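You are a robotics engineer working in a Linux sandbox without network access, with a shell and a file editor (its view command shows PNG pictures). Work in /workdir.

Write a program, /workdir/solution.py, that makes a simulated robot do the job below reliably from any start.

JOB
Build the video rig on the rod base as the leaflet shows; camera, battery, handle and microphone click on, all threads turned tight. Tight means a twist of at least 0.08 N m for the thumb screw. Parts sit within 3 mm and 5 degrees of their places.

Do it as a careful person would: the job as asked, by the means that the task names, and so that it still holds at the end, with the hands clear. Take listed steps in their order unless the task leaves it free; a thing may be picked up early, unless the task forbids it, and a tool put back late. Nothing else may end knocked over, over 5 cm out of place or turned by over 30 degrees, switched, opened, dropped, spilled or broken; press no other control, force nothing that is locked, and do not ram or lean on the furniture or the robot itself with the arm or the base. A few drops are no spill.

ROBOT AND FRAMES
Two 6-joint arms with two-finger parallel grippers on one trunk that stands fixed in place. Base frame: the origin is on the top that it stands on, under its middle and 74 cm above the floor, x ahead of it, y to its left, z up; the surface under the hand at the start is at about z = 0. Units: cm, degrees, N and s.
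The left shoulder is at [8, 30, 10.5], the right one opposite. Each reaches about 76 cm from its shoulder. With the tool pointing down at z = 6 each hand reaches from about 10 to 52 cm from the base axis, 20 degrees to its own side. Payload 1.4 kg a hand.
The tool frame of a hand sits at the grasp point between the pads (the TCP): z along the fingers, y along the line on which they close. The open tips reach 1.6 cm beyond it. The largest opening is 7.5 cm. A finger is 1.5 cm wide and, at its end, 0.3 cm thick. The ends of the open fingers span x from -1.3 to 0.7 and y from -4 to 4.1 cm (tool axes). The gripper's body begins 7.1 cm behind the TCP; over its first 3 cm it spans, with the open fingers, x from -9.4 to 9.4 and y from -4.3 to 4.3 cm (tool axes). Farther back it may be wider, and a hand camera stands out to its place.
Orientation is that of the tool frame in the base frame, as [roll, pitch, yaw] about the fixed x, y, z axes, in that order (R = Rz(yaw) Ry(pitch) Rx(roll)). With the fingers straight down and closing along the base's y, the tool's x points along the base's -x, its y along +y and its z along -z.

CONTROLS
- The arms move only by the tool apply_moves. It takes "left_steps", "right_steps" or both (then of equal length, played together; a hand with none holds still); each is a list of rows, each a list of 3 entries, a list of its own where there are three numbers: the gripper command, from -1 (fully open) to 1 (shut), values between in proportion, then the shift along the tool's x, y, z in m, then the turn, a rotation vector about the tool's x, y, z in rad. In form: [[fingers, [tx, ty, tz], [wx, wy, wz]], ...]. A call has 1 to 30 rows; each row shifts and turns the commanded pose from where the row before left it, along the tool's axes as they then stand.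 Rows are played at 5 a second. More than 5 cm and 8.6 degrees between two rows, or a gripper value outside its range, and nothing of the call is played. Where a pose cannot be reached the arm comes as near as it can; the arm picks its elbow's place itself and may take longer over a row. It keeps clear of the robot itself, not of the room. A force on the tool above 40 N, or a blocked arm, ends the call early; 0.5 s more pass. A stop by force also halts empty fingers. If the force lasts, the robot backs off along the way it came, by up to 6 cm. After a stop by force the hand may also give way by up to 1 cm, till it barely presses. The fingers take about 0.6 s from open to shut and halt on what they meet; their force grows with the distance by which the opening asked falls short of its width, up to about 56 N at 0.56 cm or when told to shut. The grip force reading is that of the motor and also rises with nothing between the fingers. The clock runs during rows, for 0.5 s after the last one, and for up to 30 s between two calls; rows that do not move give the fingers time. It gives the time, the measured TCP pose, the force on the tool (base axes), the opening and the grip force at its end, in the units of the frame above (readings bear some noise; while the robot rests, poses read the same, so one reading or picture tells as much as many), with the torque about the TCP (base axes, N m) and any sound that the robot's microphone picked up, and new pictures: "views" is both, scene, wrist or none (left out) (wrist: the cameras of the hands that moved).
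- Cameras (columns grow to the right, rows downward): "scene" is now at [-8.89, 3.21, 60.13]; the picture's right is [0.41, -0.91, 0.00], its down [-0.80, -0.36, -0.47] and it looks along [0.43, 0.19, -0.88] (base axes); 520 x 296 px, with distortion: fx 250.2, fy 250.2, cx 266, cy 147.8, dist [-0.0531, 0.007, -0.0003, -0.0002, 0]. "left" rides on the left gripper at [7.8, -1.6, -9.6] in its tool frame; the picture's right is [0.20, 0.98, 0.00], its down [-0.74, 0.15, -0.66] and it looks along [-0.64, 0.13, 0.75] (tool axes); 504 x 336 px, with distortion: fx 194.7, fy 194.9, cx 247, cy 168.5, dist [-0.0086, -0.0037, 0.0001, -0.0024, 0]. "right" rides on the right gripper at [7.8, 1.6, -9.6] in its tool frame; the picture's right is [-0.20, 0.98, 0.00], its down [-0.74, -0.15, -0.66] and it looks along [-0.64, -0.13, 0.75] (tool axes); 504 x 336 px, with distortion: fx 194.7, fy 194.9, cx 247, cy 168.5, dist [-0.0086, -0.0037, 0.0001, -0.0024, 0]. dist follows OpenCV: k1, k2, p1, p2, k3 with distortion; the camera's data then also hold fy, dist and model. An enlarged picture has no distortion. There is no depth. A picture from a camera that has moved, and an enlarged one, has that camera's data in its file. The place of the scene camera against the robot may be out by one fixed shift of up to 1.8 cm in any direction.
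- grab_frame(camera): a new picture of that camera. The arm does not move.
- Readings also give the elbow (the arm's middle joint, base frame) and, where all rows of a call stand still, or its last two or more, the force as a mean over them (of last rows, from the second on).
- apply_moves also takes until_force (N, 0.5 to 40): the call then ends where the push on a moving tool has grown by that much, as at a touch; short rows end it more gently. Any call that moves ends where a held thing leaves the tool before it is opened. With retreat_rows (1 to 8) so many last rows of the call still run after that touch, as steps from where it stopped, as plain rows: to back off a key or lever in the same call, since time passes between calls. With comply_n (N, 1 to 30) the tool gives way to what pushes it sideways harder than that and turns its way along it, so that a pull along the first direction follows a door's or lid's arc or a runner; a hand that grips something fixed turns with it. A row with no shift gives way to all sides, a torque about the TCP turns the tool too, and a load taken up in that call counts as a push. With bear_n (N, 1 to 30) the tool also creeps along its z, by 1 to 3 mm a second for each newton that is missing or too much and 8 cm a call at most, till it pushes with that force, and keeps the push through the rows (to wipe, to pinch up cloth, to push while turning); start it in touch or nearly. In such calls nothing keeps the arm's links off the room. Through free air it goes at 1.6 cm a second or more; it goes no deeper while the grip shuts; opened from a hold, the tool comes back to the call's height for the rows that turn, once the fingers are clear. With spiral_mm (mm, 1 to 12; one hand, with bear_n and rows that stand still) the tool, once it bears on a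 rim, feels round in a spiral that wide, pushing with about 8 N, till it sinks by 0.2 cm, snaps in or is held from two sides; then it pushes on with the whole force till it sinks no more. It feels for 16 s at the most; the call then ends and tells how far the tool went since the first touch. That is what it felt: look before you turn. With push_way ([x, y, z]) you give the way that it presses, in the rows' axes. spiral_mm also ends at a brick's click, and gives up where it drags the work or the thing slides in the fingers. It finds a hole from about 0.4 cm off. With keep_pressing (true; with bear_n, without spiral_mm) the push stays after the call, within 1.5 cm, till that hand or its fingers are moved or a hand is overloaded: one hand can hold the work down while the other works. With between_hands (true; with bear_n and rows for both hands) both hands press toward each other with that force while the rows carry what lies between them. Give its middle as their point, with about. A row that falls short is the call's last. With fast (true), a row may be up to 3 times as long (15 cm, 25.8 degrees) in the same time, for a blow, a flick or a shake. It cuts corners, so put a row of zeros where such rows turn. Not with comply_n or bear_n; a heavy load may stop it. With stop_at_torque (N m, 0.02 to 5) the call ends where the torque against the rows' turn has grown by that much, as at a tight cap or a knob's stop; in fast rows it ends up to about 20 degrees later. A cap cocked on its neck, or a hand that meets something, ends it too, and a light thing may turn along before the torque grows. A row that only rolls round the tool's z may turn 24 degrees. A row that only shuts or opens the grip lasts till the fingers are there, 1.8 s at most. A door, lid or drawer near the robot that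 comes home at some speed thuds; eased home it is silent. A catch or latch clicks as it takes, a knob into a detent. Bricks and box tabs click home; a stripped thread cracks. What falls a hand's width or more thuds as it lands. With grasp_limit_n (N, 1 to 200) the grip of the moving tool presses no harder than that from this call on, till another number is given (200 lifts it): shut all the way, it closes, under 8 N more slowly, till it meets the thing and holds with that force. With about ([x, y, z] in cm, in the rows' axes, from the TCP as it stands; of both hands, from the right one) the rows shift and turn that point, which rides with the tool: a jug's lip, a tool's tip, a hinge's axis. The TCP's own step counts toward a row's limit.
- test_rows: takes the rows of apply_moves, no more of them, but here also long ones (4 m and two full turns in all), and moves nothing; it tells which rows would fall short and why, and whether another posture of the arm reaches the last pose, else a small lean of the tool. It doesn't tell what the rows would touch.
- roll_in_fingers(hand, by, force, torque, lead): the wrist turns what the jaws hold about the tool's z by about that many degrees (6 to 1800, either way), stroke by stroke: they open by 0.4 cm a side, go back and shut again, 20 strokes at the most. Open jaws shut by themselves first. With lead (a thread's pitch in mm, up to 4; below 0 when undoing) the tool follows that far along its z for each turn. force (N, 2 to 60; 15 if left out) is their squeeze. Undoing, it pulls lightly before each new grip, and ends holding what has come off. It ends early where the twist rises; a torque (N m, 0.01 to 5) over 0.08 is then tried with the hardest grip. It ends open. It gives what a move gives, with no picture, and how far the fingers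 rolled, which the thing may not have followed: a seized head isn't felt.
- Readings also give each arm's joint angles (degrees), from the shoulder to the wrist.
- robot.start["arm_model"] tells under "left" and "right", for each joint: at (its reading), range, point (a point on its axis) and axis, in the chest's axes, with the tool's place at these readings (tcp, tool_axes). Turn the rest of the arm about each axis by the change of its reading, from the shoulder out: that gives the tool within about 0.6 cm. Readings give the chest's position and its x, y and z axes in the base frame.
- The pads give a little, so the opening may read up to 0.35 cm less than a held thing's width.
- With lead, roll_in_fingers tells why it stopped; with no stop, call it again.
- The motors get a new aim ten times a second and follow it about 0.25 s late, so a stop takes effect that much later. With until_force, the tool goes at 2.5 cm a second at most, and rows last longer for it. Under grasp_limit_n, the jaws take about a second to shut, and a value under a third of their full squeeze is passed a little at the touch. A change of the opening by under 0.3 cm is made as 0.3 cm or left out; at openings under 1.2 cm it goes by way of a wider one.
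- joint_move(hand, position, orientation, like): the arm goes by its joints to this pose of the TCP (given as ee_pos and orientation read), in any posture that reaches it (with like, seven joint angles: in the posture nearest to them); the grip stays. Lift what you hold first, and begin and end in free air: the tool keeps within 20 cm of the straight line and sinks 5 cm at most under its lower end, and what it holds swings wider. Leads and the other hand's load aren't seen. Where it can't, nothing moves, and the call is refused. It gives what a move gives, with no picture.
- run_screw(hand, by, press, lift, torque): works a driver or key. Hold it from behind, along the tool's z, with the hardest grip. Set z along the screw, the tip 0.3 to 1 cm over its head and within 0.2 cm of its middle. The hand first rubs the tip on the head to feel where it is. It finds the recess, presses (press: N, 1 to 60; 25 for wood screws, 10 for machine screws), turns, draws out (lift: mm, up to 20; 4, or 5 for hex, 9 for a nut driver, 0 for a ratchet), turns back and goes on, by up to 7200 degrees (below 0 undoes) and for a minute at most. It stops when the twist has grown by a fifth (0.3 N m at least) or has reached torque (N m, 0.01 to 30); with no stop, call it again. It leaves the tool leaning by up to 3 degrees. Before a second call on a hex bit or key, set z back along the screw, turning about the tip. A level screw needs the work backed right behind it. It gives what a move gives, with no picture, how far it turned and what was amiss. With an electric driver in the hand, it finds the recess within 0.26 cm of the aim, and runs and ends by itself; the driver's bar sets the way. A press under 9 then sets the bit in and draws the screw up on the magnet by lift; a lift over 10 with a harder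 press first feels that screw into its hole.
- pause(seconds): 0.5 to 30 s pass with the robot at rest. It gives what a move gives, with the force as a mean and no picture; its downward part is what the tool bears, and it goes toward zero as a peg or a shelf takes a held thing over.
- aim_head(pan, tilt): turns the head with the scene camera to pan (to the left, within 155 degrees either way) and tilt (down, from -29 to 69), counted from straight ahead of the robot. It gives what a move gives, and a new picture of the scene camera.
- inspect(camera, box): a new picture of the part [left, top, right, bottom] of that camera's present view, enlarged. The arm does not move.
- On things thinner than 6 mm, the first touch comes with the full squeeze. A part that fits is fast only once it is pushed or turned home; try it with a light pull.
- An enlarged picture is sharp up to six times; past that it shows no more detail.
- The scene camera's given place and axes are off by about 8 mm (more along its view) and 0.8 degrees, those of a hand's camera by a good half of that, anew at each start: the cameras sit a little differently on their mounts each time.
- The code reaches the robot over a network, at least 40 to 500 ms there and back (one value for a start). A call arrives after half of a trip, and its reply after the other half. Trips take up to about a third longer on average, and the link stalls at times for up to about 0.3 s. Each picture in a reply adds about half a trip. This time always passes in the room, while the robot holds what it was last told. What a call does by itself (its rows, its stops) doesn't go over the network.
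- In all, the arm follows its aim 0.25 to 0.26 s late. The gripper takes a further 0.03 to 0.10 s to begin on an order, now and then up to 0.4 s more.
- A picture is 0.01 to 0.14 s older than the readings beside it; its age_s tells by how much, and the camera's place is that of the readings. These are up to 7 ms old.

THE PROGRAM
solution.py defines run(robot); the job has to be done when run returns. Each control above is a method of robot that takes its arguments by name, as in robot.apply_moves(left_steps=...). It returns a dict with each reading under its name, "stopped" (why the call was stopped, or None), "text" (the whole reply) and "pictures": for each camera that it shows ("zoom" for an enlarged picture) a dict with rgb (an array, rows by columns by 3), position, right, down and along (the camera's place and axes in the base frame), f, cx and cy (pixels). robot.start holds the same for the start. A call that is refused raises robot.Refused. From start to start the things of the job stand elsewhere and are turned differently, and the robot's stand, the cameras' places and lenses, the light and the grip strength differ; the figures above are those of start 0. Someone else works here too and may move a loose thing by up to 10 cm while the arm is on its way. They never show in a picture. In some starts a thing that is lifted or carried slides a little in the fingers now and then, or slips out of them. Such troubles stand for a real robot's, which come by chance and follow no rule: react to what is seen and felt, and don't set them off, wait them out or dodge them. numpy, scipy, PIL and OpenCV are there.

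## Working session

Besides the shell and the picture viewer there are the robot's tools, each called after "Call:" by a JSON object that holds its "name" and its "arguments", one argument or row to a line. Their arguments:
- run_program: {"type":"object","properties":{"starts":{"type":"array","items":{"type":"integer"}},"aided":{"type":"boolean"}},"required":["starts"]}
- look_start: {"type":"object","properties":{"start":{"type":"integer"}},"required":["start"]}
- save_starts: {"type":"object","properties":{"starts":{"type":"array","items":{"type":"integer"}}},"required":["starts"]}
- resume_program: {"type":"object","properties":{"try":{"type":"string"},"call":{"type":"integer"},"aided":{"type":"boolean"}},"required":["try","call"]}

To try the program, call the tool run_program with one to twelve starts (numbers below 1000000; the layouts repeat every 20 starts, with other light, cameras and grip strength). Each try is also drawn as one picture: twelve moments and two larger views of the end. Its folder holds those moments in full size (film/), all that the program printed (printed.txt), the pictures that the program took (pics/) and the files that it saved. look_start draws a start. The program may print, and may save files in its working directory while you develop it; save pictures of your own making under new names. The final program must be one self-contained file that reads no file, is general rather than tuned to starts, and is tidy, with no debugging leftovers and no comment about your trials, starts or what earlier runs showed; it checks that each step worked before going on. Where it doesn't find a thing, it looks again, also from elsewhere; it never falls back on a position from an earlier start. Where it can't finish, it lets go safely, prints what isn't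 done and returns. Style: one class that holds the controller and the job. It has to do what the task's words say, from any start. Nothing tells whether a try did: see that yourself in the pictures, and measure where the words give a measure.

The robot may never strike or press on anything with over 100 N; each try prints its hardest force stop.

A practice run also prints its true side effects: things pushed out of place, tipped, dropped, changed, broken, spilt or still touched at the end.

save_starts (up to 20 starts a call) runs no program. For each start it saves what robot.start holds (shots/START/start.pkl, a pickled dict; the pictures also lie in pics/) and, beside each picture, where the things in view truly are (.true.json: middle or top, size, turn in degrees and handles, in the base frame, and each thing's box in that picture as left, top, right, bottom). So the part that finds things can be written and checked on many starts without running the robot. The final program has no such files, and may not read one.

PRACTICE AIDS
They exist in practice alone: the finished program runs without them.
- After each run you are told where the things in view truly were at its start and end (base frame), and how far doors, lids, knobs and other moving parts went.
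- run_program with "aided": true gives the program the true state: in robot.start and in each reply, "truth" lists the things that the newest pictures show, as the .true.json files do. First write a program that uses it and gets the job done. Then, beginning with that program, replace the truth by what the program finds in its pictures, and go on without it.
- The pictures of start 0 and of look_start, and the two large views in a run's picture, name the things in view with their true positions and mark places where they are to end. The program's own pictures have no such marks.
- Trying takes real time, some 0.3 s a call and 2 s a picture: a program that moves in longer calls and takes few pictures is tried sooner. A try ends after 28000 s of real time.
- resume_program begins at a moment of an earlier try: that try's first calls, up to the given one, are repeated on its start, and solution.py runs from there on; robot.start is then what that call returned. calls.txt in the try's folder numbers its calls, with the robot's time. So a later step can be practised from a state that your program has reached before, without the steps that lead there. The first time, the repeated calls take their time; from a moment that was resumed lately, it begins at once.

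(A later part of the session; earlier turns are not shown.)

```bash
cd /workdir; cat src/a_geo.py src/b_arm.py
```

```text
import itertools
from types import SimpleNamespace

import cv2
import numpy as np
from scipy.sparse import csr_matrix
from scipy.sparse.csgraph import dijkstra
from scipy.spatial import ConvexHull
from scipy.spatial.distance import cdist
from scipy.spatial.transform import Rotation

X, Y, Z = np.eye(3)

# Brightness, redness and blueness (logarithms, with the board as the reference), then their spreads.
PALETTE = {"board": (-0.05, 0.075, -0.19, 0.25, 0.04, 0.06), "table": (0.08, 0, -0.03, 0.08, 0.03, 0.04),
           "white": (0.25, 0, 0, 0.25, 0.04, 0.06), "steel": (-0.2, 0, 0, 0.45, 0.05, 0.07),
           "foam": (-0.7, 0, 0.02, 0.25, 0.05, 0.07),
           "dark": (-1.1, 0, -0.02, 0.4, 0.07, 0.1), "black": (-1.6, 0, 0, 0.5, 0.08, 0.1),
           "red": (-1, 1.05, -0.23, 0.5, 0.3, 0.15), "orange": (-0.5, 0.38, -0.8, 0.45, 0.12, 0.3),
           "green": (-0.8, -0.55, -0.35, 0.45, 0.2, 0.15), "blue": (-0.5, -0.41, 0.35, 0.4, 0.12, 0.12),
           "brown": (-0.7, 0.35, -0.31, 0.35, 0.08, 0.1)}
COLOURS = list(PALETTE)
LOOK_ALIKES = [("white", "steel"), ("foam", "dark", "black", "steel"), ("red", "brown"), ("orange", "brown"),
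               ("brown", "red", "orange"), ("green",), ("blue",)]


# ---------------------------------------------------------------- rigid motions

def unit(v):
    return v / (np.linalg.norm(v, axis=-1, keepdims=True) + 1e-12)


def turn(axis, angle):
    """Rotation matrices about a coordinate axis (0, 1 or 2), in radians."""
    angle = np.asarray(angle, float)
    i, j = (axis + 1) % 3, (axis + 2) % 3
    out = np.zeros(angle.shape + (3, 3))
    out[..., axis, axis] = 1
    out[..., i, i] = out[..., j, j] = np.cos(angle)
    out[..., j, i] = np.sin(angle)
    out[..., i, j] = -np.sin(angle)
    return out


def frame(position=(0, 0, 0), axes=np.eye(3)):
    position, axes = np.asarray(position, float), np.asarray(axes, float)
    out = np.zeros(np.broadcast_shapes(position.shape[:-1], axes.shape[:-2]) + (4, 4))
    out[..., :3, :3], out[..., :3, 3], out[..., 3, 3] = axes, position, 1
    return out


def inverse(pose):
    back = np.swapaxes(pose[..., :3, :3], -1, -2)
    return frame(-(back @ pose[..., :3, 3:])[..., 0], back)


def carry(pose, points):
    """Points (n, 3) taken through one pose or a stack of poses."""
    return points @ np.swapaxes(pose[..., :3, :3], -1, -2) + pose[..., None, :3, 3]


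def shifted(pose, by):
    return frame(pose[..., :3, 3] + by, pose[..., :3, :3])


def from_twist(twist):
    return frame(twist[..., :3], Rotation.from_rotvec(twist[..., 3:]).as_matrix())


def to_twist(pose):
    return np.concatenate([pose[..., :3, 3], Rotation.from_matrix(pose[..., :3, :3]).as_rotvec()], -1)


def apart(a, b):
    """The distance in cm and the angle in degrees between poses."""
    cosine = (np.sum(a[..., :3, :3] * b[..., :3, :3], (-1, -2)) - 1) / 2
    return np.linalg.norm(a[..., :3, 3] - b[..., :3, 3], axis=-1), np.degrees(np.arccos(np.clip(cosine, -1, 1)))


def adjoint(pose):
    out = np.zeros((6, 6))
    out[:3, :3] = out[3:, 3:] = pose[:3, :3]
    out[:3, 3:] = np.cross(pose[:3, 3], pose[:3, :3], axis=0)
    return out


def spread(shift, degrees):
    """Covariance of a pose from standard deviations in cm and degrees."""
    return np.diag(np.r_[np.broadcast_to(shift, 3), np.radians(np.broadcast_to(degrees, 3))] ** 2)


# ---------------------------------------------------------------- shapes

def solid(points, colour, rounding=0.0, rings=()):
    """A convex solid, grown by a rounding radius, with the rims of its holes as rings."""
    points = np.asarray(points, float)
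    hull = ConvexHull(points)
    normals = hull.equations[:, :3]
    edges = []
    for face, (corners, others) in enumerate(zip(hull.simplices, hull.neighbors)):
        for k, other in enumerate(others):
            bend = normals[face] @ normals[other]
            if other > face and bend < 0.9999:
                a, b = points[np.delete(corners, k)]
                edges.append((a, b, normals[face], normals[other], bend < 0.8 and rounding < 0.3, rounding))
    for ring, normal in rings:
        edges += [(a, b, normal, normal, True, 0.0) for a, b in zip(ring, np.roll(ring, -1, 0))]
    planes = hull.equations[np.unique(hull.equations.round(4) + 0.0, axis=0, return_index=True)[1]]
    middle = (points.min(0) + points.max(0)) / 2
    return SimpleNamespace(points=points, colour=colour, rounding=rounding, edges=edges,
                           faces=points[hull.simplices], face_normals=normals,
                           normals=planes[:, :3], offsets=rounding - planes[:, 3], middle=middle,
                           half=np.ptp(points, axis=0) / 2 + rounding,
                           radius=np.linalg.norm(points - middle, axis=1).max() + rounding)


def corners(xs, ys, zs):
    return np.array(list(itertools.product(*[np.atleast_1d(s) for s in (xs, ys, zs)])), float)


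def both(half, middle=0.0):
    return middle - half, middle + half


def box(xs, ys, zs, colour, rounding=0.0, rings=()):
    inner = [(low + rounding, high - rounding) for low, high in (xs, ys, zs)]
    return solid(corners(*inner), colour, rounding, rings)


def circle(middle, radius, axis, sides=24):
    angle = (np.arange(sides) + 0.5) * 2 * np.pi / sides
    u, v = np.eye(3)[(axis + 1) % 3], np.eye(3)[(axis + 2) % 3]
    return np.asarray(middle) + 1.003 * radius * (np.outer(np.cos(angle), u) + np.outer(np.sin(angle), v))


def drum(axis, profile, colour, middle=(0, 0, 0), rings=()):
    """A solid of revolution from (place along the axis, radius) pairs."""
    points = [circle(np.array(middle) + along * np.eye(3)[axis], radius, axis) for along, radius in profile]
    return solid(np.vstack(points), colour, 0.0, rings)


def rectangle(xs, ys, z):
    return corners(xs, ys, z)[[0, 1, 3, 2]]


def foot(half_x, ys, top, colour, depth=0.6, chamfer=0.3):
    """The chamfered plug under a part that clicks on."""
    tip = corners(both(half_x - chamfer), (ys[0] + chamfer, ys[1] - chamfer), top - depth)
    return solid(np.vstack([corners(both(half_x), ys, (top - depth + chamfer, top)), tip]), colour)


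def shape(solids, step=0.25):
    """Solids joined to one rigid shape, with their edges cut into short pieces."""
    rows = []
    for owner, part in enumerate(solids):
        for a, b, left, right, crease, rounding in part.edges:
            length = np.linalg.norm(b - a)
            count = max(1, round(length / max(step, length / 60)))
            for share in (np.arange(count) + 0.5) / count:
                rows.append(np.r_[a + share * (b - a), (b - a) / length, left, right,
                                  crease, rounding, length / count, owner])
    rows = np.array(rows)
    points = np.vstack([part.points for part in solids])
    middle = (points.min(0) + points.max(0)) / 2
    return SimpleNamespace(solids=solids, points=points, middle=middle, skin=skin(solids), templates={},
                           radius=max(np.linalg.norm(s.points - middle, axis=1).max() + s.rounding for s in solids),
                           at=rows[:, :3], along=rows[:, 3:6], left=rows[:, 6:9], right=rows[:, 9:12],
                           crease=rows[:, 12] > 0, rounding=rows[:, 13], length=rows[:, 14],
                           owner=rows[:, 15].astype(int))


def skin(solids, count=500):
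    """Points spread over the surface of solids, with their normals and colours."""
    faces = np.vstack([part.faces + part.rounding * part.face_normals[:, None] for part in solids])
    normals = np.vstack([part.face_normals for part in solids])
    owner = np.concatenate([np.full(len(part.faces), k) for k, part in enumerate(solids)])
    area = np.linalg.norm(np.cross(faces[:, 1] - faces[:, 0], faces[:, 2] - faces[:, 0]), axis=1)
    weight = np.cumsum(area / np.sqrt(np.bincount(owner, area))[owner])
    face = np.searchsorted(weight, (np.arange(count) + 0.5) / count * weight[-1])
    mix = np.random.default_rng(0).dirichlet(np.ones(3), count)
    return SimpleNamespace(at=np.einsum("ij,ijk->ik", mix, faces[face]), normal=normals[face], owner=owner[face],
                           colour=np.array([COLOURS.index(part.colour) for part in solids])[owner[face]])


def facing(model, eye):
    """The surface points of a model that show well from the eye."""
    spots = select(model.skin, np.sum(unit(eye - model.skin.at) * model.skin.normal, 1) > 0.35)
    return select(spots, ~hidden(model, eye, spots.at, spots.owner, 0.0))


def hidden(model, eye, points, owner=None, margin=-0.03):
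    """Which points the model hides from the eye, all in the model's frame."""
    out = np.zeros(len(points), bool)
    rays = points - eye
    reach = np.linalg.norm(rays, axis=1)
    for index, part in enumerate(model.solids):
        to_middle = part.middle - eye
        ahead = np.clip(rays @ to_middle / reach, 0, reach)
        near = to_middle @ to_middle - 2 * ahead * (rays @ to_middle) / reach + ahead ** 2
        near = (near < (part.radius + margin) ** 2) & ~out
        if owner is not None:
            near &= owner != index
        if not near.any():
            continue
        slope = rays[near] @ part.normals.T
        slope[np.abs(slope) < 1e-9] = 1e-9
        cross = (part.offsets + margin - part.normals @ eye) / slope
        enter = np.where(slope < 0, cross, 0).max(1)
        out[near] = enter < np.where(slope > 0, cross, 1).min(1).clip(max=1)
    return out


def gaps(model, points, radii, cap):
    """The room between balls and a model, in the model's frame, up to a cap."""
    out = np.full(len(points), float(cap))
    for part in model.solids:
        room = np.linalg.norm(np.maximum(np.abs(points - part.middle) - part.half, 0), axis=1) - radii
        near = np.flatnonzero(room < cap)
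        sunk = (points[near] @ part.normals.T - part.offsets).max(1)
        out[near] = np.minimum(out[near], np.where(sunk > 0, np.maximum(room[near], sunk - radii[near]),
                                                   sunk - radii[near]))
    return out


def outline(model, eye):
    """The edge pieces of a model that show from the eye: points, directions and outward sides."""
    to_eye = eye - model.at
    left = np.einsum("ij,ij->i", to_eye, model.left) > model.rounding
    right = np.einsum("ij,ij->i", to_eye, model.right) > model.rounding
    rim = left != right
    keep = np.flatnonzero(rim | (model.crease & left))
    rim, mean = rim[keep], unit(model.left[keep] + model.right[keep])
    side = unit(np.cross(model.along[keep], to_eye[keep]))
    side *= np.where(np.einsum("ij,ij->i", side, mean) < 0, -1, 1)[:, None]
    points = model.at[keep] + model.rounding[keep, None] * np.where(rim[:, None], side, mean)
    seen = ~hidden(model, eye, points, model.owner[keep])
    keep = keep[seen]
    return SimpleNamespace(at=points[seen], along=model.along[keep], side=side[seen], rim=rim[seen],
                           length=model.length[keep], owner=model.owner[keep])


def select(record, keep):
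    return SimpleNamespace(**{key: value[keep] for key, value in vars(record).items()})


# ---------------------------------------------------------------- pictures

def make_view(picture):
    """A picture without lens distortion, with its camera's given pose."""
    rgb, f = np.asarray(picture["rgb"], np.uint8), float(picture["f"])
    centre = np.array([picture["cx"], picture["cy"]], float) - 0.5
    if picture.get("dist") is not None:
        lens = np.array([[f, 0, centre[0]], [0, picture.get("fy", f), centre[1]], [0, 0, 1]])
        plain = np.array([[f, 0, centre[0]], [0, f, centre[1]], [0, 0, 1]])
        grid = cv2.initUndistortRectifyMap(lens, np.asarray(picture["dist"], float), None, plain,
                                           rgb.shape[1::-1], cv2.CV_32FC1)
        rgb = cv2.remap(rgb, *grid, cv2.INTER_CUBIC, borderMode=cv2.BORDER_REPLICATE)
    axes = np.array([picture["right"], picture["down"], picture["along"]], float).T
    return SimpleNamespace(image=rgb.astype(np.float32), f=f, centre=centre, size=np.array(rgb.shape[1::-1]),
                           given=frame(picture["position"], Rotation.from_matrix(axes).as_matrix()),
                           edge_maps=None, colours=None)


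def project(view, points):
    return view.centre + view.f * points[..., :2] / np.maximum(points[..., 2:], 0.5)


def in_picture(view, pixels, border=3):
    return np.all((pixels > border) & (pixels < view.size - 1 - border), -1)


def edge_maps(view):
    """For eight edge directions, each pixel's distance to the nearest such edge."""
    if view.edge_maps is None:
        soft = cv2.GaussianBlur(np.log(view.image + 25), (0, 0), 1.0)
        dx, dy = (cv2.Sobel(soft, cv2.CV_32F, *order) / 8 for order in ((1, 0), (0, 1)))
        best = (dx ** 2 + dy ** 2).argmax(2)[..., None]
        dx, dy = (np.take_along_axis(d, best, 2)[..., 0] for d in (dx, dy))
        edges = cv2.Canny((dx * 1000).astype(np.int16), (dy * 1000).astype(np.int16), 22, 45, L2gradient=True) > 0
        angle = np.arctan2(dy, dx) * 8 / np.pi
        view.edge_maps = np.stack([cv2.distanceTransform(
            np.uint8(~(edges & (np.abs((angle - k + 4) % 8 - 4) < 1))), cv2.DIST_L2, 3) for k in range(8)])
    return view.edge_maps


def pieces_in_view(view, model, pose, blocked=None, most=400):
    """Visible edge pieces of a model at a pose in the camera's frame, evenly thinned."""
    pieces = outline(model, inverse(pose)[:3, 3])
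    points = carry(pose, pieces.at)
    pieces.pixel = project(view, points)
    run = project(view, points + 0.01 * pieces.along @ pose[:3, :3].T) - pieces.pixel
    out = project(view, points + 0.01 * pieces.side @ pose[:3, :3].T) - pieces.pixel
    normal = unit(run[:, ::-1] * [1, -1])
    pieces.normal = normal * np.where(np.sum(normal * out, 1) < 0, -1, 1)[:, None]
    pieces.span = np.linalg.norm(run, axis=1) * 100 * pieces.length
    pieces.depth = points[:, 2]
    keep = in_picture(view, pieces.pixel) & (pieces.depth > 3)
    if blocked is not None and keep.any():
        keep[keep] = ~blocked(points[keep])
    pieces = select(pieces, keep)
    if len(pieces.span):
        total = np.cumsum(pieces.span)
        marks = np.arange(total[0] / 2, total[-1], max(3, total[-1] / most))
        pieces = select(pieces, np.unique(np.searchsorted(total, marks)))
        pieces.span = np.full(len(pieces.at), total[-1] / len(pieces.at))
    return pieces


def edge_candidates(view, pieces, reach):
    """Places and contrasts of the edges met along each piece's normal."""
    steps = np.arange(-reach - 2, reach + 2.5, 1.0)
    along = pieces.normal[:, ::-1] * [1, -1]
    profile = 0
    for aside in (-2, -1, 0, 1, 2):
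        at = (pieces.pixel + aside * along)[:, None] + steps[:, None] * pieces.normal[:, None]
        profile = profile + cv2.remap(view.image, at.astype(np.float32), None, cv2.INTER_LINEAR,
                                      borderMode=cv2.BORDER_REPLICATE) / 5
    change = profile[:, 2:] - profile[:, :-2]
    slope = np.linalg.norm(change, axis=2)
< truncated lines 320-328 >
...rmal for a twist of the model in its own frame."""
    points = carry(pose, pieces.at)
    slant = np.sum(pieces.normal * points[:, :2], 1) / points[:, 2]
    rate = (np.c_[pieces.normal, -slant] * (view.f / points[:, 2:])) @ pose[:3, :3]
    return np.c_[rate, np.cross(pieces.at, rate)]


def coarse_search(view, pieces, pose, cov, rng):
    """The twist, drawn from the prior, that best lays the pieces on the picture's edges."""
    pieces = select(pieces, np.linspace(0, len(pieces.at) - 1, min(120, len(pieces.at))).astype(int))
    maps = edge_maps(view)
    kind = np.round(np.arctan2(pieces.normal[:, 1], pieces.normal[:, 0]) * 8 / np.pi).astype(int) % 8
    values, vectors = np.linalg.eigh(cov)
    root = vectors * np.sqrt(values.clip(0))
    rates = pixel_rates(view, pose, pieces) @ root
    width = np.sqrt(np.mean(np.sum(rates ** 2, 1)))
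    draws = np.vstack([np.zeros(6), 1.3 * rng.standard_normal((1500, 6))])
    for scale in (0.35, 0.22, 0.13, 0.08, 0.05):
        pixels = project(view, carry(pose @ from_twist(draws @ root.T), pieces.at))
        column, row = np.moveaxis(np.clip(pixels + 0.5, 0, view.size - 1).astype(int), -1, 0)
        blur = max(1.5, scale * width)
        score = np.mean(1 / (1 + (maps[kind, row, column] / blur) ** 2), 1) - 0.004 * np.sum(draws ** 2, 1)
        best = draws[np.argsort(-score)[:25]]
        draws = np.vstack([best, np.repeat(best, 24, 0) + 1.3 * scale * rng.standard_normal((600, 6))])
    return root @ best[0]


def track(view, model, pose, cov, rng, blocked=None):
    """Fit a model to a picture from a prior pose in the camera's frame.

    Gives the pose, the picture's information about it, and the share of edges that were found.
    """
    pieces = pieces_in_view(view, model, pose, blocked)
    if len(pieces.at) < 12:
        return None
    rates = pixel_rates(view, pose, pieces)
    width = np.sqrt(np.mean(np.sum(rates @ cov * rates, 1)))
    twist = coarse_search(view, pieces, pose, cov, rng) if width > 2.5 else np.zeros(6)
    prior = np.linalg.inv(cov + 1e-10 * np.eye(6))
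    for blurs in ((np.clip(0.25 * width, 3, 6), 3, 2.2), (2.2, 1.5, 1.1), (1.1, 0.8, 0.8)):
        now = pose @ from_twist(twist)
        pieces = pieces_in_view(view, model, now, blocked)
        if len(pieces.at) < 12:
            return None
        place, contrast = edge_candidates(view, pieces, int(2.5 * blurs[0]) + 3)
        rates = pixel_rates(view, now, pieces)
        slack = 0.02 * view.f / pieces.depth
        noise = (0.4 ** 2 + slack ** 2) * max(1.0, len(slack) / 25)
        step = np.zeros(6)
        for blur in np.repeat(blurs, 2):
            miss = place - (rates @ step)[:, None]
            chance = contrast * np.exp(-0.5 * miss ** 2 / (blur ** 2 + slack ** 2)[:, None])
            total = chance.sum(1)
            found = total / (total + 0.12)
            error = np.sum(chance * place, 1) / (total + 1e-9)
            weighted = rates.T * (found / noise)
            info, pull = weighted @ rates, weighted @ error
            step = np.linalg.solve(info + prior, pull - prior @ twist)
        twist = to_twist(from_twist(twist) @ from_twist(step))
    return SimpleNamespace(pose=pose @ from_twist(twist), twist=twist, info=info, pull=pull - info @ step,
                           share=float(np.mean(found) / 0.85), count=len(found),
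                           support=float(np.sum((found - 0.4) * pieces.span * np.where(pieces.rim, 1, 0.3))),
                           surprise=float(twist @ prior @ twist), pieces=pieces, found=found)


def colour_maps(view):
    """For each colour of the palette, how well each pixel matches it."""
    if view.colours is None:
        level = np.log(cv2.GaussianBlur(view.image, (0, 0), 0.7) / view.board + 0.06) - np.log(1.06)
        level = np.stack([level.mean(2), level[..., 0] - level[..., 1] + 0.075, level[..., 2] - level[..., 1] - 0.19])
        table = np.float32(list(PALETTE.values()))[..., None, None]
        near = np.stack([(1 + np.sum(((level - row[:3]) / row[3:]) ** 2, 0) / 6) ** -3 for row in table])
        behind = near[0] + 0.04 + np.multiply.outer(np.float32([2 * (name != "white") for name in PALETTE]), near[1])
        view.colours = np.ascontiguousarray(near / (near + behind), np.float32)
    return view.colours


def look_up(view, maps, kinds, points):
    column, row = np.moveaxis(np.clip(project(view, points) + 0.5, 0, view.size - 1).astype(int), -1, 0)
    return maps[kinds, row, column]


def colour_match(view, model, pose, blocked=None):
    """How well the picture shows the model's colours at a pose in the camera's frame."""
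    spots = facing(model, inverse(pose)[:3, 3])
    points = carry(pose, spots.at)
    keep = in_picture(view, project(view, points))
    if blocked is not None and keep.any():
        keep[keep] = ~blocked(points[keep])
    return float(look_up(view, colour_maps(view), spots.colour[keep], points[keep]).mean()) if keep.any() else 0.0


def thinned(record, count, weight=None):
    total = np.cumsum(np.ones(len(record.at)) if weight is None else weight)
    return select(record, np.searchsorted(total, (np.arange(count) + 0.5) / count * total[-1]))


def template(model, eye):
    """Some edge pieces and surface points that show from about this eye."""
    key = tuple(np.round(8 * unit(eye - model.middle))) + (round(2 * np.log(np.linalg.norm(eye - model.middle))),)
    if key not in model.templates:
        pieces = outline(model, eye)
        model.templates[key] = thinned(pieces, 60, pieces.length), thinned(facing(model, eye), 50)
    return model.templates[key]


def lowest(model, axes):
    return min((part.points @ axes[2]).min() - part.rounding for part in model.solids)


def guesses(view, camera, model, key, rests, spots, floor, count):
    """The best resting poses of a model whose key solid lies over one of the spots (n, 2).

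    camera is the camera's pose and floor gives the height of the surface under spots.
    """
    back, edges, colours = inverse(camera), edge_maps(view), colour_maps(view)
    anchor, found = model.solids[key].middle, []
    for down in rests:
        tipped = Rotation.align_vectors([-Z], [down])[0].as_matrix()
        places = np.c_[spots, floor(spots) + anchor @ tipped[2] - lowest(model, tipped)]
        seen = carry(back, places)
        near = cv2.dilate(colours[COLOURS.index(model.solids[key].colour)], np.ones((3, 3)),
                          iterations=max(1, int(0.3 * view.f / np.median(seen[:, 2]))))
        likely = look_up(view, near[None], 0, seen) > 0.65
        places = places[likely & in_picture(view, project(view, seen))]
        cells = np.unique(np.floor(places[:, :2] / 10), axis=0, return_inverse=True)[1].ravel()
        for cell in np.unique(cells):
            here = places[cells == cell]
            middle, seen = here.mean(0), carry(back, here)[:, None]
            blur = max(1.5, 0.25 * view.f / seen[:, 0, 2].mean())
            for yaw in np.linspace(0, 2 * np.pi, int(np.clip(7 * model.radius, 20, 48)), endpoint=False):
                axes = turn(2, yaw) @ tipped
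                pieces, patches = template(model, anchor + (camera[:3, 3] - middle) @ axes)
                into = (back[:3, :3] @ axes).T
                points = (pieces.at - anchor) @ into
                run = np.subtract(*project(view, seen.mean(0) + [points + 0.01 * pieces.along @ into, points]))
                kinds = np.round(np.arctan2(run[:, 0], -run[:, 1]) * 8 / np.pi).astype(int) % 8
                score = (np.mean(1 / (1 + (look_up(view, edges, kinds, seen + points) / blur) ** 2), 1)
                         * look_up(view, colours, patches.colour, seen + (patches.at - anchor) @ into).mean(1))
                found.append((score.max(), frame(here[score.argmax()] - axes @ anchor, axes)))
    best = []
    for score, pose in sorted(found, key=lambda entry: -entry[0]):
        if len(best) < count and all(np.linalg.norm(carry(pose, model.points) - carry(other, model.points), axis=1).max()
                                     > 0.5 * model.radius for _, other in best):
            best.append((score, pose))
    return best


def about_middle(model, pose, shift, degrees):
    """Covariance of a model's own twist from spreads along and about the world's axes at its middle."""
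    change = adjoint(frame(model.middle, pose[:3, :3].T))
    return change @ spread(shift, degrees) @ change.T


# ---------------------------------------------------------------- the robot's build

HANDS = ("left", "right")
SIDE = {"left": 1, "right": -1}
UPPER_ARM, FOREARM, WRIST_LINK, FOREARM_BEND = 26.4, 25.23, 7.4, np.radians(13.77)
FOREARM_ARCH = np.array([[0], [1.3], [1.2], [0.95], [0.7], [0.47], [0.24]])
WRIST_TO_TCP = np.array([4.4, 0, 16.6])
LOWER = np.radians([-143, -83, 24, -83, -83, -113])
UPPER = np.radians([143, 113, 168, 83, 83, 113])
FRICTION_LAG = np.radians([0.28, 0.25, 0.25, 0.22, 0.2, 0.15])
BACKLASH = np.radians([0.13, 0, 0, 0, 0, 0])
SAG_PER_NEWTON_METRE = np.radians([0, 0.06, 0.06, 0.4, 0.45, 0])
LINK_WEIGHTS = np.array([12.8, 9.8, 4.4, 3.9, 5.4])
GIVE = spread(0.06, 0.12)
WIDEST = 7.5

# Sections of a finger: z, then x of its back and front, then y of its inner and outer face.
FINGER = np.array([(1.6, -0.24, 0.59, 0, 0.21), (0.3, -1.46, 0.77, -0.03, 0.38), (-1.2, -2.72, 0.76, 0.04, 0.63),
                   (-4, -5, 0.81, 0.16, 1.74), (-5.5, -10, 0.8, 0.3, 2.4)])


def parked(hand):
    return np.radians([120 * SIDE[hand], 25, 65, 55, 0, 0])


def raised(joints):
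    """The same swing and roll with the hand held high."""
    return joints * [1, 0, 0, 0, 0, 1] + np.radians([0, 10, 70, 65, 0, 0])


def skeleton(hand, joints):
    """A point on each joint's axis, the axes, and the tool's pose, in the robot's base frame."""
    swing, shoulder, elbow, pitch, yaw, roll = np.moveaxis(joints, -1, 0)
    plane = turn(2, swing)
    points = [np.broadcast_to([6, 30 * SIDE[hand], 10.5], plane.shape[:-1])]
    points.append(points[0] + 2 * plane[..., 0])
    for length, slope in ((UPPER_ARM, shoulder), (FOREARM, shoulder + elbow - FOREARM_BEND),
                          (WRIST_LINK, shoulder + elbow + pitch)):
        link = plane @ turn(1, slope)
        points.append(points[-1] + length * link[..., 2])
    axes = link @ turn(0, yaw) @ turn(2, roll)
    directions = [plane[..., 2]] + 3 * [plane[..., 1]] + [link[..., 0], axes[..., 2]]
    return np.stack(points + points[-1:], -2), np.stack(directions, -2), frame(points[-1] + axes @ WRIST_TO_TCP, axes)


def solve_arm(hand, tool):
    """Joint angles for tool poses in the robot's base frame."""
    axes = tool[..., :3, :3]
    wrist = tool[..., :3, 3] - axes @ WRIST_TO_TCP - [6, 30 * SIDE[hand], 10.5]
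    swing = np.arctan2(wrist[..., 1], wrist[..., 0])
    rest = turn(2, -swing) @ axes
    slope = (np.arctan2(rest[..., 0, 2], rest[..., 2, 2]) + 0.5) % (2 * np.pi) - 0.5
    out = np.hypot(wrist[..., 0], wrist[..., 1]) - 2 - WRIST_LINK * np.sin(slope)
    up = wrist[..., 2] - WRIST_LINK * np.cos(slope)
    bend = np.arccos(np.clip((out ** 2 + up ** 2 - UPPER_ARM ** 2 - FOREARM ** 2) / (2 * UPPER_ARM * FOREARM), -1, 1))
    shoulder = np.arctan2(out, up) - np.arctan2(FOREARM * np.sin(bend), UPPER_ARM + FOREARM * np.cos(bend))
    elbow = bend + FOREARM_BEND
    return np.stack([swing, shoulder, elbow, slope - shoulder - elbow, -np.arcsin(np.clip(rest[..., 1, 2], -1, 1)),
                     np.arctan2(rest[..., 1, 0], rest[..., 1, 1])], -1)


def leeway(joints):
    """Degrees left to the nearest joint limit."""
    return np.degrees(np.minimum(joints - LOWER, UPPER - joints).min(-1))


def sag(hand, joints):
    """How far the links hang below the motors' readings under their own weight."""
    points, directions, tool = skeleton(hand, joints)
    middles = np.concatenate([(points[..., 1:4, :] + points[..., 2:5, :]) / 2,
                              carry(tool, np.array([(-4.4, 0, -11.6), (-3.4, 0, -6.6)]))], -2)
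    levers = middles[..., None, :, :] - points[..., None, :]
    torques = np.sum(np.cross(levers, -Z) * directions[..., None, :], -1) * np.triu(np.ones((6, 5)), -1)
    return torques @ LINK_WEIGHTS / 100 * SAG_PER_NEWTON_METRE


def fingers_shape(opening):
    """The two fingers as the hand's camera sees them: outlines only."""
    sections = [corners(row[1:3], row[3:] + opening / 2, row[0]) for row in FINGER[:4]]
    solids = [solid(np.vstack(pair) * [1, side, 1], "dark") for side in (1, -1) for pair in zip(sections, sections[1:])]
    for part in solids:
        part.edges = [edge[:4] + (False, 0.0) for edge in part.edges if edge[0][2] != edge[1][2] or edge[0][2] > 1.5]
    return shape(solids, 0.1)


def gripper_balls():
    """Balls that fill the shut gripper: middle, radius, and the shift along y for each cm of opening."""
    balls = []
    for z in (1.47, 1.1, 0.65, 0.1, -0.6, -1.4, -2.3, -3.3, -4.5, -5.7):
        back, front, inner, outer = (np.interp(-z, -FINGER[:, 0], FINGER[:, k]) for k in range(1, 5))
        radius = (outer - inner) / 2 + 0.02
        back -= np.interp(z, (-4.5, -3.3, 1.5), (0.6, 0.8, 0.0))
        for x in np.linspace(back + radius, front - radius, int((front - back) / (0.35 + 1.3 * radius)) + 2):
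            balls += [(x, side * (inner + radius), z, radius, side / 2) for side in (1, -1)]
    balls += [(x, y, -7.1, 1.6, 0) for x in (-8.2, -5.6, -3, -0.4) for y in (-3.1, 0, 3.1)]
    balls += [(-4.4, 0, z, 3.4, 0) for z in (-10.5, -13.5, -16.6)]
    return np.array(balls + [(0.5, 0, -11, 1.4, 0), (3, 0, -11, 1.4, 0), (5.5, 0, -11, 1.6, 0)])


GRIPPER = gripper_balls()


def hand_balls(hand, opening):
    """Middles and radii of the balls of a hand with its camera, in the tool's frame."""
    middles = GRIPPER[:, :3] + np.multiply.outer(opening, GRIPPER[:, 4])[..., None] * Y
    lens = np.broadcast_to([8.3, -1.7 * SIDE[hand], -10.3], middles.shape[:-2] + (1, 3))
    return np.concatenate([middles, lens], -2), np.r_[GRIPPER[:, 3], 2.1]


def arm_balls(hand, joints):
    """Middles and radii of the balls of an arm, from the shoulder out, and the tool's pose."""
    points, directions, tool = skeleton(hand, joints)
    links = [points[..., k, None, :] + np.outer(shares, np.ones(3)) * np.diff(points, axis=-2)[..., k, None, :]
             for k, shares in ((1, np.arange(7) / 7), (2, np.arange(7) / 7), (3, (0, 0.5)))]
    links[1] = links[1] + np.cross(links[1][..., 1:2, :] - links[1][..., :1, :], directions[..., 2:3, :]) * FOREARM_ARCH
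    motor = points[..., 4:5, :] - np.array([[4.5], [7.3]]) * directions[..., 4:5, :]
    radii = np.r_[5.5, [4.3] * 6, 5.2, 4.5, [3.4] * 5, 4.2, 4.0, 3.9, 3.9]
    return np.concatenate(links + [motor], -2), radii, tool


def stand_shape():
    """The post of the head and the feet of the arms."""
    solids = [drum(2, [(0, 6), (70, 6)], "dark", (-2, 0, 0))]
    for side in (1, -1):
        solids += [box((1.5, 10.5), both(10.5, 30 * side), (0, 2.2), "dark"),
                   drum(2, [(0, 5.5), (7, 5.5)], "dark", (6, 30 * side, 0))]
    return shape(solids, 5)
```

```bash
cd /workdir; cat src/c_parts.py
```

```text
# ---------------------------------------------------------------- the rig

# The world's frame lies on the table under the middle of the rod base, with y toward the rig's front.
# Each part is modelled the way it stands on the finished rig.
BOARD = ((-10, 20.85), (-35.42, 48.42), (0, 0.8))
SCREW_BLOCKS = [(13, 1, 2.13), (13, 6.5, 2.13)]
MICROPHONE_BLOCK = (16, -10.5, 1.5)

# Where parts can stand in their holders.
SEATS = {"green": [frame((13, 15.2, 1.1))], "orange": [frame((13, 20.8, 1.1))],
         "screw": [frame((x, y, top + 0.34)) for x, y, top in SCREW_BLOCKS],
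         "microphone": [frame(MICROPHONE_BLOCK, turn(2, yaw)) for yaw in (0, np.pi)]}
SEAT_DEPTHS = {"green": 1.9, "orange": 1.9, "screw": 1.0, "microphone": 0.6}

# Each part and its kind, in the order in which they are told apart best.
PARTS = {"green filter": "green", "orange filter": "orange", "camera": "camera", "hood": "hood", "battery": "battery",
         "handle": "handle", "lens support": "support", "microphone": "microphone", "rod 1": "rod", "rod 2": "rod",
         "thumb screw 1": "screw", "thumb screw 2": "screw"}
EITHER_WAY = turn(2, [0, np.pi])
RESTING, SEATED = ((0.3, 0.3, 0.1), (6, 6, 7)), ((0.15, 0.15, 0.1), 2.5)


def floor_height(spots, rim=0.3):
    (near, far), (right, left), (_, top) = BOARD
    return top * ((np.abs(spots[..., 0] - (near + far) / 2) < (far - near) / 2 + rim)
                  & (np.abs(spots[..., 1] - (left + right) / 2) < (left - right) / 2 + rim))


def window(xs, y, zs):
    return corners(xs, y, zs)[[0, 1, 3, 2]]


def bench_shape():
    """The rod base and the work board with its holders."""
    rings = []
    for half, ys in ((1.75, (-1.25, 5.25)), (1.85, (-7.65, -4.55))):
        rings.append((rectangle(both(half), ys, 4.8), Z))
        sunk = rectangle(both(half), ys, 4.25)
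        for a, b in zip(sunk, np.roll(sunk, -1, 0)):
            inset = 0.5 * unit(b - a)
            rings.append((np.array([a + inset, b - inset]), unit(sunk.mean(0) - (a + b) / 2)))
    for x in (-3, 3):
        rings += [(circle((x, 7.4, 4.8), 0.26, 2, 12), Z), (circle((x, 9, 3), 0.78, 1), Y)]
    x, y, top = MICROPHONE_BLOCK
    solids = [box(both(4.6), both(9), (0.8, 4.8), "dark", 0, rings), box(*BOARD, "board"),
              box(both(5.8), (-8.5, 8), (0.8, 1.15), "dark", 0.15), box((8.8, 17.2), (13, 23), (0.8, 2.93), "dark", 0.1),
              box(both(1.6, x), both(2, y), (0.8, top), "dark", 0.08, [(rectangle(both(0.85, x), both(0.9, y), top), Z)])]
    solids += [box(both(1.2, x), both(1.2, y), (0.8, top), "dark", 0.08, [(circle((x, y, top), 0.34, 2, 12), Z)])
               for x, y, top in SCREW_BLOCKS]
    return shape(solids + [box((2.77, 10), both(0.39, y), (0.8, 1.9), "dark", 0.15) for y in (33, 43)])


def keep_out_shape():
    """The room around the leaflet and the leads."""
    leaflet = np.vstack([corners((25.5, 50), (-20, 34), (0, 1)), corners((40, 50), (-20, 34), 28)])
    return shape([solid(leaflet, "white"), box((-8, 30), (-50, -38.5), (0, 1.2), "white"),
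                  box((-8, 30), (52.5, 61), (0, 1.2), "white")], 5)


def pinches(middle, closing, width, cost=0.0, depths=(0.9, 0.1)):
    """Grasps across a width from all round: the tool's poses in the part's frame, widths and costs."""
    first = unit(np.cross(closing, Y if abs(closing[1]) < 0.9 else X))
    out = []
    for angle, flip, depth in itertools.product(np.radians(np.arange(0, 360, 7.5)), (1, -1), depths):
        ahead = np.cos(angle) * first + np.sin(angle) * np.cross(closing, first)
        axes = np.c_[np.cross(flip * closing, ahead), flip * closing, ahead]
        out.append((frame(np.array(middle) - depth * ahead, axes), width, cost + 0.5 * depth + 4 * max(0, depth - 1)))
    return out


def round_pinches(middle, width, cost=0.0, depths=(0.9,)):
    """Grasps across a barrel that lies along y, coming at it from the side."""
    every = [grasp for angle in np.radians(np.arange(0, 180, 15))
             for grasp in pinches(middle, turn(1, angle) @ X, width, cost, depths)]
    return [grasp for grasp in every if np.isclose(abs(grasp[0][1, 2]), np.sin(np.radians([0, 15, 30, 45]))).any()]


def kind_of_part(solids, key, rests, falls, grasps, spins=np.eye(3)[None], unsteady=0.0, clearance=1.1, axis=None):
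    """A kind of part: its shape, the solid to look for, the ways it lies, its grasps and its symmetry."""
    model = shape(solids)
    poses, widths, costs = (np.array(column) for column in zip(*grasps))
    middles, radii = hand_balls("left", widths + 0.3)
    free = np.ones(len(poses), bool)
    for back in (0, 1, 2.5):
        points = carry(poses[free] @ frame((0, 0, -back)), middles[free])
        room = gaps(model, points.reshape(-1, 3), np.tile(radii, len(points)), 0.1)
        free[free] = room.reshape(len(points), -1).min(1) > 0
    return SimpleNamespace(model=model, key=key, rests=rests, falls=falls, grasps=poses[free], widths=widths[free],
                           costs=costs[free], unsteady=unsteady, opening=lambda width: np.minimum(width + clearance, WIDEST),
                           spins=frame(axes=spins), axis=axis,
                           hull=np.vstack([thinned(model.skin, 50).at, model.points[ConvexHull(model.points).vertices][::2]]))


def looseness(kind, pose, shift, degrees):
    """Covariance of a part's pose; a turn that changes nothing is left out."""
    kept = np.ones(6) if kind.axis is None else 1 - np.eye(6)[3 + kind.axis]
    return about_middle(kind.model, pose, shift, degrees) * np.outer(kept, kept)


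def rod_kind():
    solids = [drum(1, [(-7, 0.63), (-6.88, 0.75), (6.88, 0.75), (7, 0.63)], "steel")]
    grasps = [grasp for y, cost in ((0, 0.3), (1.5, 0), (-1.5, 0), (3, 0.5), (-3, 0.5))
              for grasp in pinches((0, y, 0), X, 1.5, cost, (1.0, 1.2))]
    spins = np.vstack([turn(1, angle) @ EITHER_WAY for angle in np.radians((0, 15, -15, 30, -30))])
    return kind_of_part(solids, 0, [-Z], [], [grasp for grasp in grasps if grasp[0][2, 2] < -0.5], spins, axis=1)


def screw_kind():
    solids = [drum(2, [(0.23, 0.9), (0.29, 0.96), (1.34, 0.96), (1.4, 0.9)], "red"),
              drum(2, [(-0.34, 0.48), (0.23, 0.48)], "red"), drum(2, [(-1.3, 0.23), (-0.34, 0.23)], "steel")]
    grasps = pinches((0, 0, 0.85), Y, 1.9, 0, (1.0, 1.25))
    grasps += [grasp for grasp in pinches((0, 0, -1.12), Y, 0.46, 0.5, (1.1, 1.25)) if abs(grasp[0][2, 2]) < 0.4]
    return kind_of_part(solids, 0, [X], [unit(X - 0.42 * Z), Z], grasps, turn(2, np.radians(np.arange(0, 360, 15))), axis=2)


def support_kind():
    rings = [(circle((x, 0.9 * y, 1.3), 0.79, 1), y * Y) for x in (-3, 3) for y in (-1, 1)]
    solids = [box(both(4.3), both(0.9), (0, 2.6), "red", 0.12, rings), box(both(1.38), both(0.59), (2.4, 4), "black", 0.15)]
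    grasps = pinches((0, 0, 1.7), Y, 1.8, 0, (0.7, 1.1)) + pinches((0, 0, 3.3), X, 2.76, 2, (1.0,))
    return kind_of_part(solids, 0, [-Z], [Y, X], grasps, EITHER_WAY)


def hood_kind():
    bores = [(circle((x, 0, 1.3), 0.8, 1), -Y) for x in (-3, 3)]
    slots = [(rectangle(both(3.62), both(0.39, y), 9.85), Z) for y in (0.87, 2.67)]
    flare = np.vstack([corners(both(4.08), 3.53, (2.63, 9.7)), corners(both(5.34), 6.34, (2.24, 10.41))])
    solids = [box(both(4.3), (0, 4.2), (0, 2.6), "dark", 0.05, bores),
              box(both(4.08), (0, 3.53), (2.6, 9.85), "black", 0, slots + [(window(both(2.85), 0, (3.6, 9.07)), -Y)]),
              solid(flare, "black")]
    grasps = [grasp for grasp in pinches((0, 3.17, 9.9), Y, 6.34, 0, (0.1,)) if grasp[0][2, 2] < -0.6]
    return kind_of_part(solids, 1, [-Z], [-Y, Y, X, -X], grasps)


def filter_kind(colour):
    rings = [(window(both(2.93), 0.3 * y, (0.55, 6.45)), y * Y) for y in (-1, 1)]
    solids = [box(both(3.5), both(0.3), (0, 7), colour, 0.05, rings), box(both(1.5), both(0.3), (6.8, 9.4), colour, 0.05)]
    grasps = pinches((0, 0, 8.5), Y, 0.6, 0, (0.6,)) + pinches((0, 0, 8.5), X, 3, 1, (0.6,))
    return kind_of_part(solids, 1, [Y], [], [grasp for grasp in grasps if grasp[0][2, 2] < 0.1], EITHER_WAY, 0, 0.7)


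def camera_kind():
    vents = [(window(2.8, both(0.115, y), (4.8, 6)), X) for y in np.arange(-2.935, -0.9, 0.5)]
    solids = [box(both(2.8), both(3.6), (0, 6.6), "white", 0.5, vents)]
    solids += [drum(1, [(a, 2.4), (b, 2.4)], colour, (0, 0, 3.35))
               for a, b, colour in ((3.6, 9.98, "black"), (9.98, 10.57, "orange"), (10.57, 11.3, "black"))]
    solids += [foot(1.72, (-2.02, 4.4), 0, "dark"), box(both(2.08), (-3.61, -3.5), (2, 5.77), "dark"),
               box(both(1.58), both(2.2), (6.6, 7.18), "dark", 0.08, [(rectangle(both(0.96), both(1.68), 7.18), Z)])]
    grasps = [grasp for y, cost in ((4.9, 1.5), (6, 2.2), (7.3, 3.5), (8.6, 6)) for grasp in round_pinches((0, y, 3.35), 4.8, cost)]
    return kind_of_part(solids, 1, [-X, -Z], [X], grasps + pinches((0, 2.2, 4.2), X, 5.6, 0, (0.1,)))


def battery_kind():
    solids = [box(both(2.6), both(2), (0, 7), "blue", 0.4), foot(1.8, both(1.52), 0, "dark", 0.6, 0.25)]
    grasps = [grasp for z, cost in ((3.5, 0), (5.3, 0.3)) for closing, width in ((X, 5.2), (Y, 4))
              for grasp in pinches((0, 0, z), closing, width, cost)]
    return kind_of_part(solids, 0, [X, Y, -Z], [Z], grasps, EITHER_WAY)


def handle_kind():
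    solids = [box(both(1.19), both(4.8), (2.8, 4.8), "brown", 0.6), box(both(1.3), both(2), (0, 0.41), "dark", 0.08),
              box(both(0.76), both(0.91), (0.3, 2.9), "dark", 0.15), foot(0.9, both(1.6), 0, "dark", 0.6, 0.25),
              box(both(1.18), both(1.28), (4.75, 5.4), "dark", 0.08, [(rectangle(both(0.85), both(0.87), 5.4), Z)])]
    grasps = pinches((0, 0, 3.8), X, 2.38)
    for y in (-3, 3):
        grasps += pinches((0, y, 3.8), Z, 2, 1.5, (0.9, 0.4)) + pinches((0, y, 3.8), X, 2.38, 1, (0.6,))
    return kind_of_part(solids, 0, [X, -Z], [Z], grasps, EITHER_WAY, 2.0)


def microphone_kind():
    axis = (0, 0, 2.47)
    solids = [drum(1, [(-5.26, 0.98), (0.09, 0.98)], "black", axis),
              drum(1, [(0.09, 0.98), (0.43, 1.35), (3.47, 1.35), (3.97, 0.84)], "foam", axis),
              box(both(0.6), both(1.1), (0.39, 1.48), "red", 0.15), box(both(1.02), both(1.11), (0, 0.36), "dark", 0.08),
              foot(0.81, both(0.87), 0, "dark", 0.6, 0.23)]
    grasps = [grasp for y, width, cost in ((-1.2, 1.96, 0), (-2.1, 1.96, 0.3), (-3.1, 1.96, 0.7), (-4.1, 1.96, 1.5), (2.2, 2.7, 2))
              for grasp in round_pinches((0, y, 2.47), width, cost, (0.9, 1.2))]
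    return kind_of_part(solids, 1, [X, -X], [-Z, Z], grasps)


# The leaflet's steps in order: the part's kind, what carries it, its place on that, and the way it comes in from.
STEPS = {
    "far rod": ("rod", "bench", (3, 10.5, 3), 5.5 * Y),
    "near rod": ("rod", "bench", (-3, 10.5, 3), 5.5 * Y),
    "far thumb screw": ("screw", "bench", (3, 7.4, 5.2), 0.9 * Z),
    "near thumb screw": ("screw", "bench", (-3, 7.4, 5.2), 0.9 * Z),
    "lens support": ("support", "bench", (0, 11.4, 1.7), 7.0 * Y),
    "camera": ("camera", "bench", (0, 0.8, 4.8), 0.6 * Z),
    "hood": ("hood", "bench", (0, 13.7, 1.7), 3.8 * Y),
    "green filter": ("green", "hood", (0, 0.87, 2.85), 7.0 * Z),
    "orange filter": ("orange", "hood", (0, 2.67, 2.85), 7.0 * Z),
    "battery": ("battery", "bench", (0, -6.1, 4.8), 0.6 * Z),
    "handle": ("handle", "camera", (0, 0, 7.18), 0.6 * Z),
    "microphone": ("microphone", "handle", (0, 0, 5.4), 0.6 * Z),
}


def kinds_of_parts():
    return {"rod": rod_kind(), "screw": screw_kind(), "support": support_kind(), "camera": camera_kind(),
            "hood": hood_kind(), "green": filter_kind("green"), "orange": filter_kind("orange"),
            "battery": battery_kind(), "handle": handle_kind(), "microphone": microphone_kind()}


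APPROACH, REGRASP, HANDOVER = 4.0, 4.0, 0.5


def make_place(pose, out=Z, depth=0.0, **more):
    """Where a part may be put: the way out of there, how deep it sits, and how steeply the tool must point down."""
    plain = dict(final=False, cost=0.0, steepness=0.5, lean=0, carrier="bench", offset=pose, step=None)
    return SimpleNamespace(pose=pose, out=out, depth=depth, way=(depth + 1.5) * out, **{**plain, **more})


def place_costs(place):
    return np.where(place.room > 0.02, place.reach + 0.2 / place.room.clip(0.02, 0.5) - 0.4, np.inf)


def room_between(giver, giving, taking, openings):
    """The room between two open hands on one part, also as they back away from it."""
    (first, radii), (second, _) = map(hand_balls, (giver, HANDS[giver == "left"]), openings)
    radii, least = 1.1 * radii, np.inf
    for first_back, second_back in ((0, 0), (1.5, 0), (0, 1.5)):
        between = cdist(carry(giving, first - first_back * Z), carry(taking, second - second_back * Z))
        least = min(least, (between - radii - radii[:, None]).min())
        if least < 0:
            break
    return least
```

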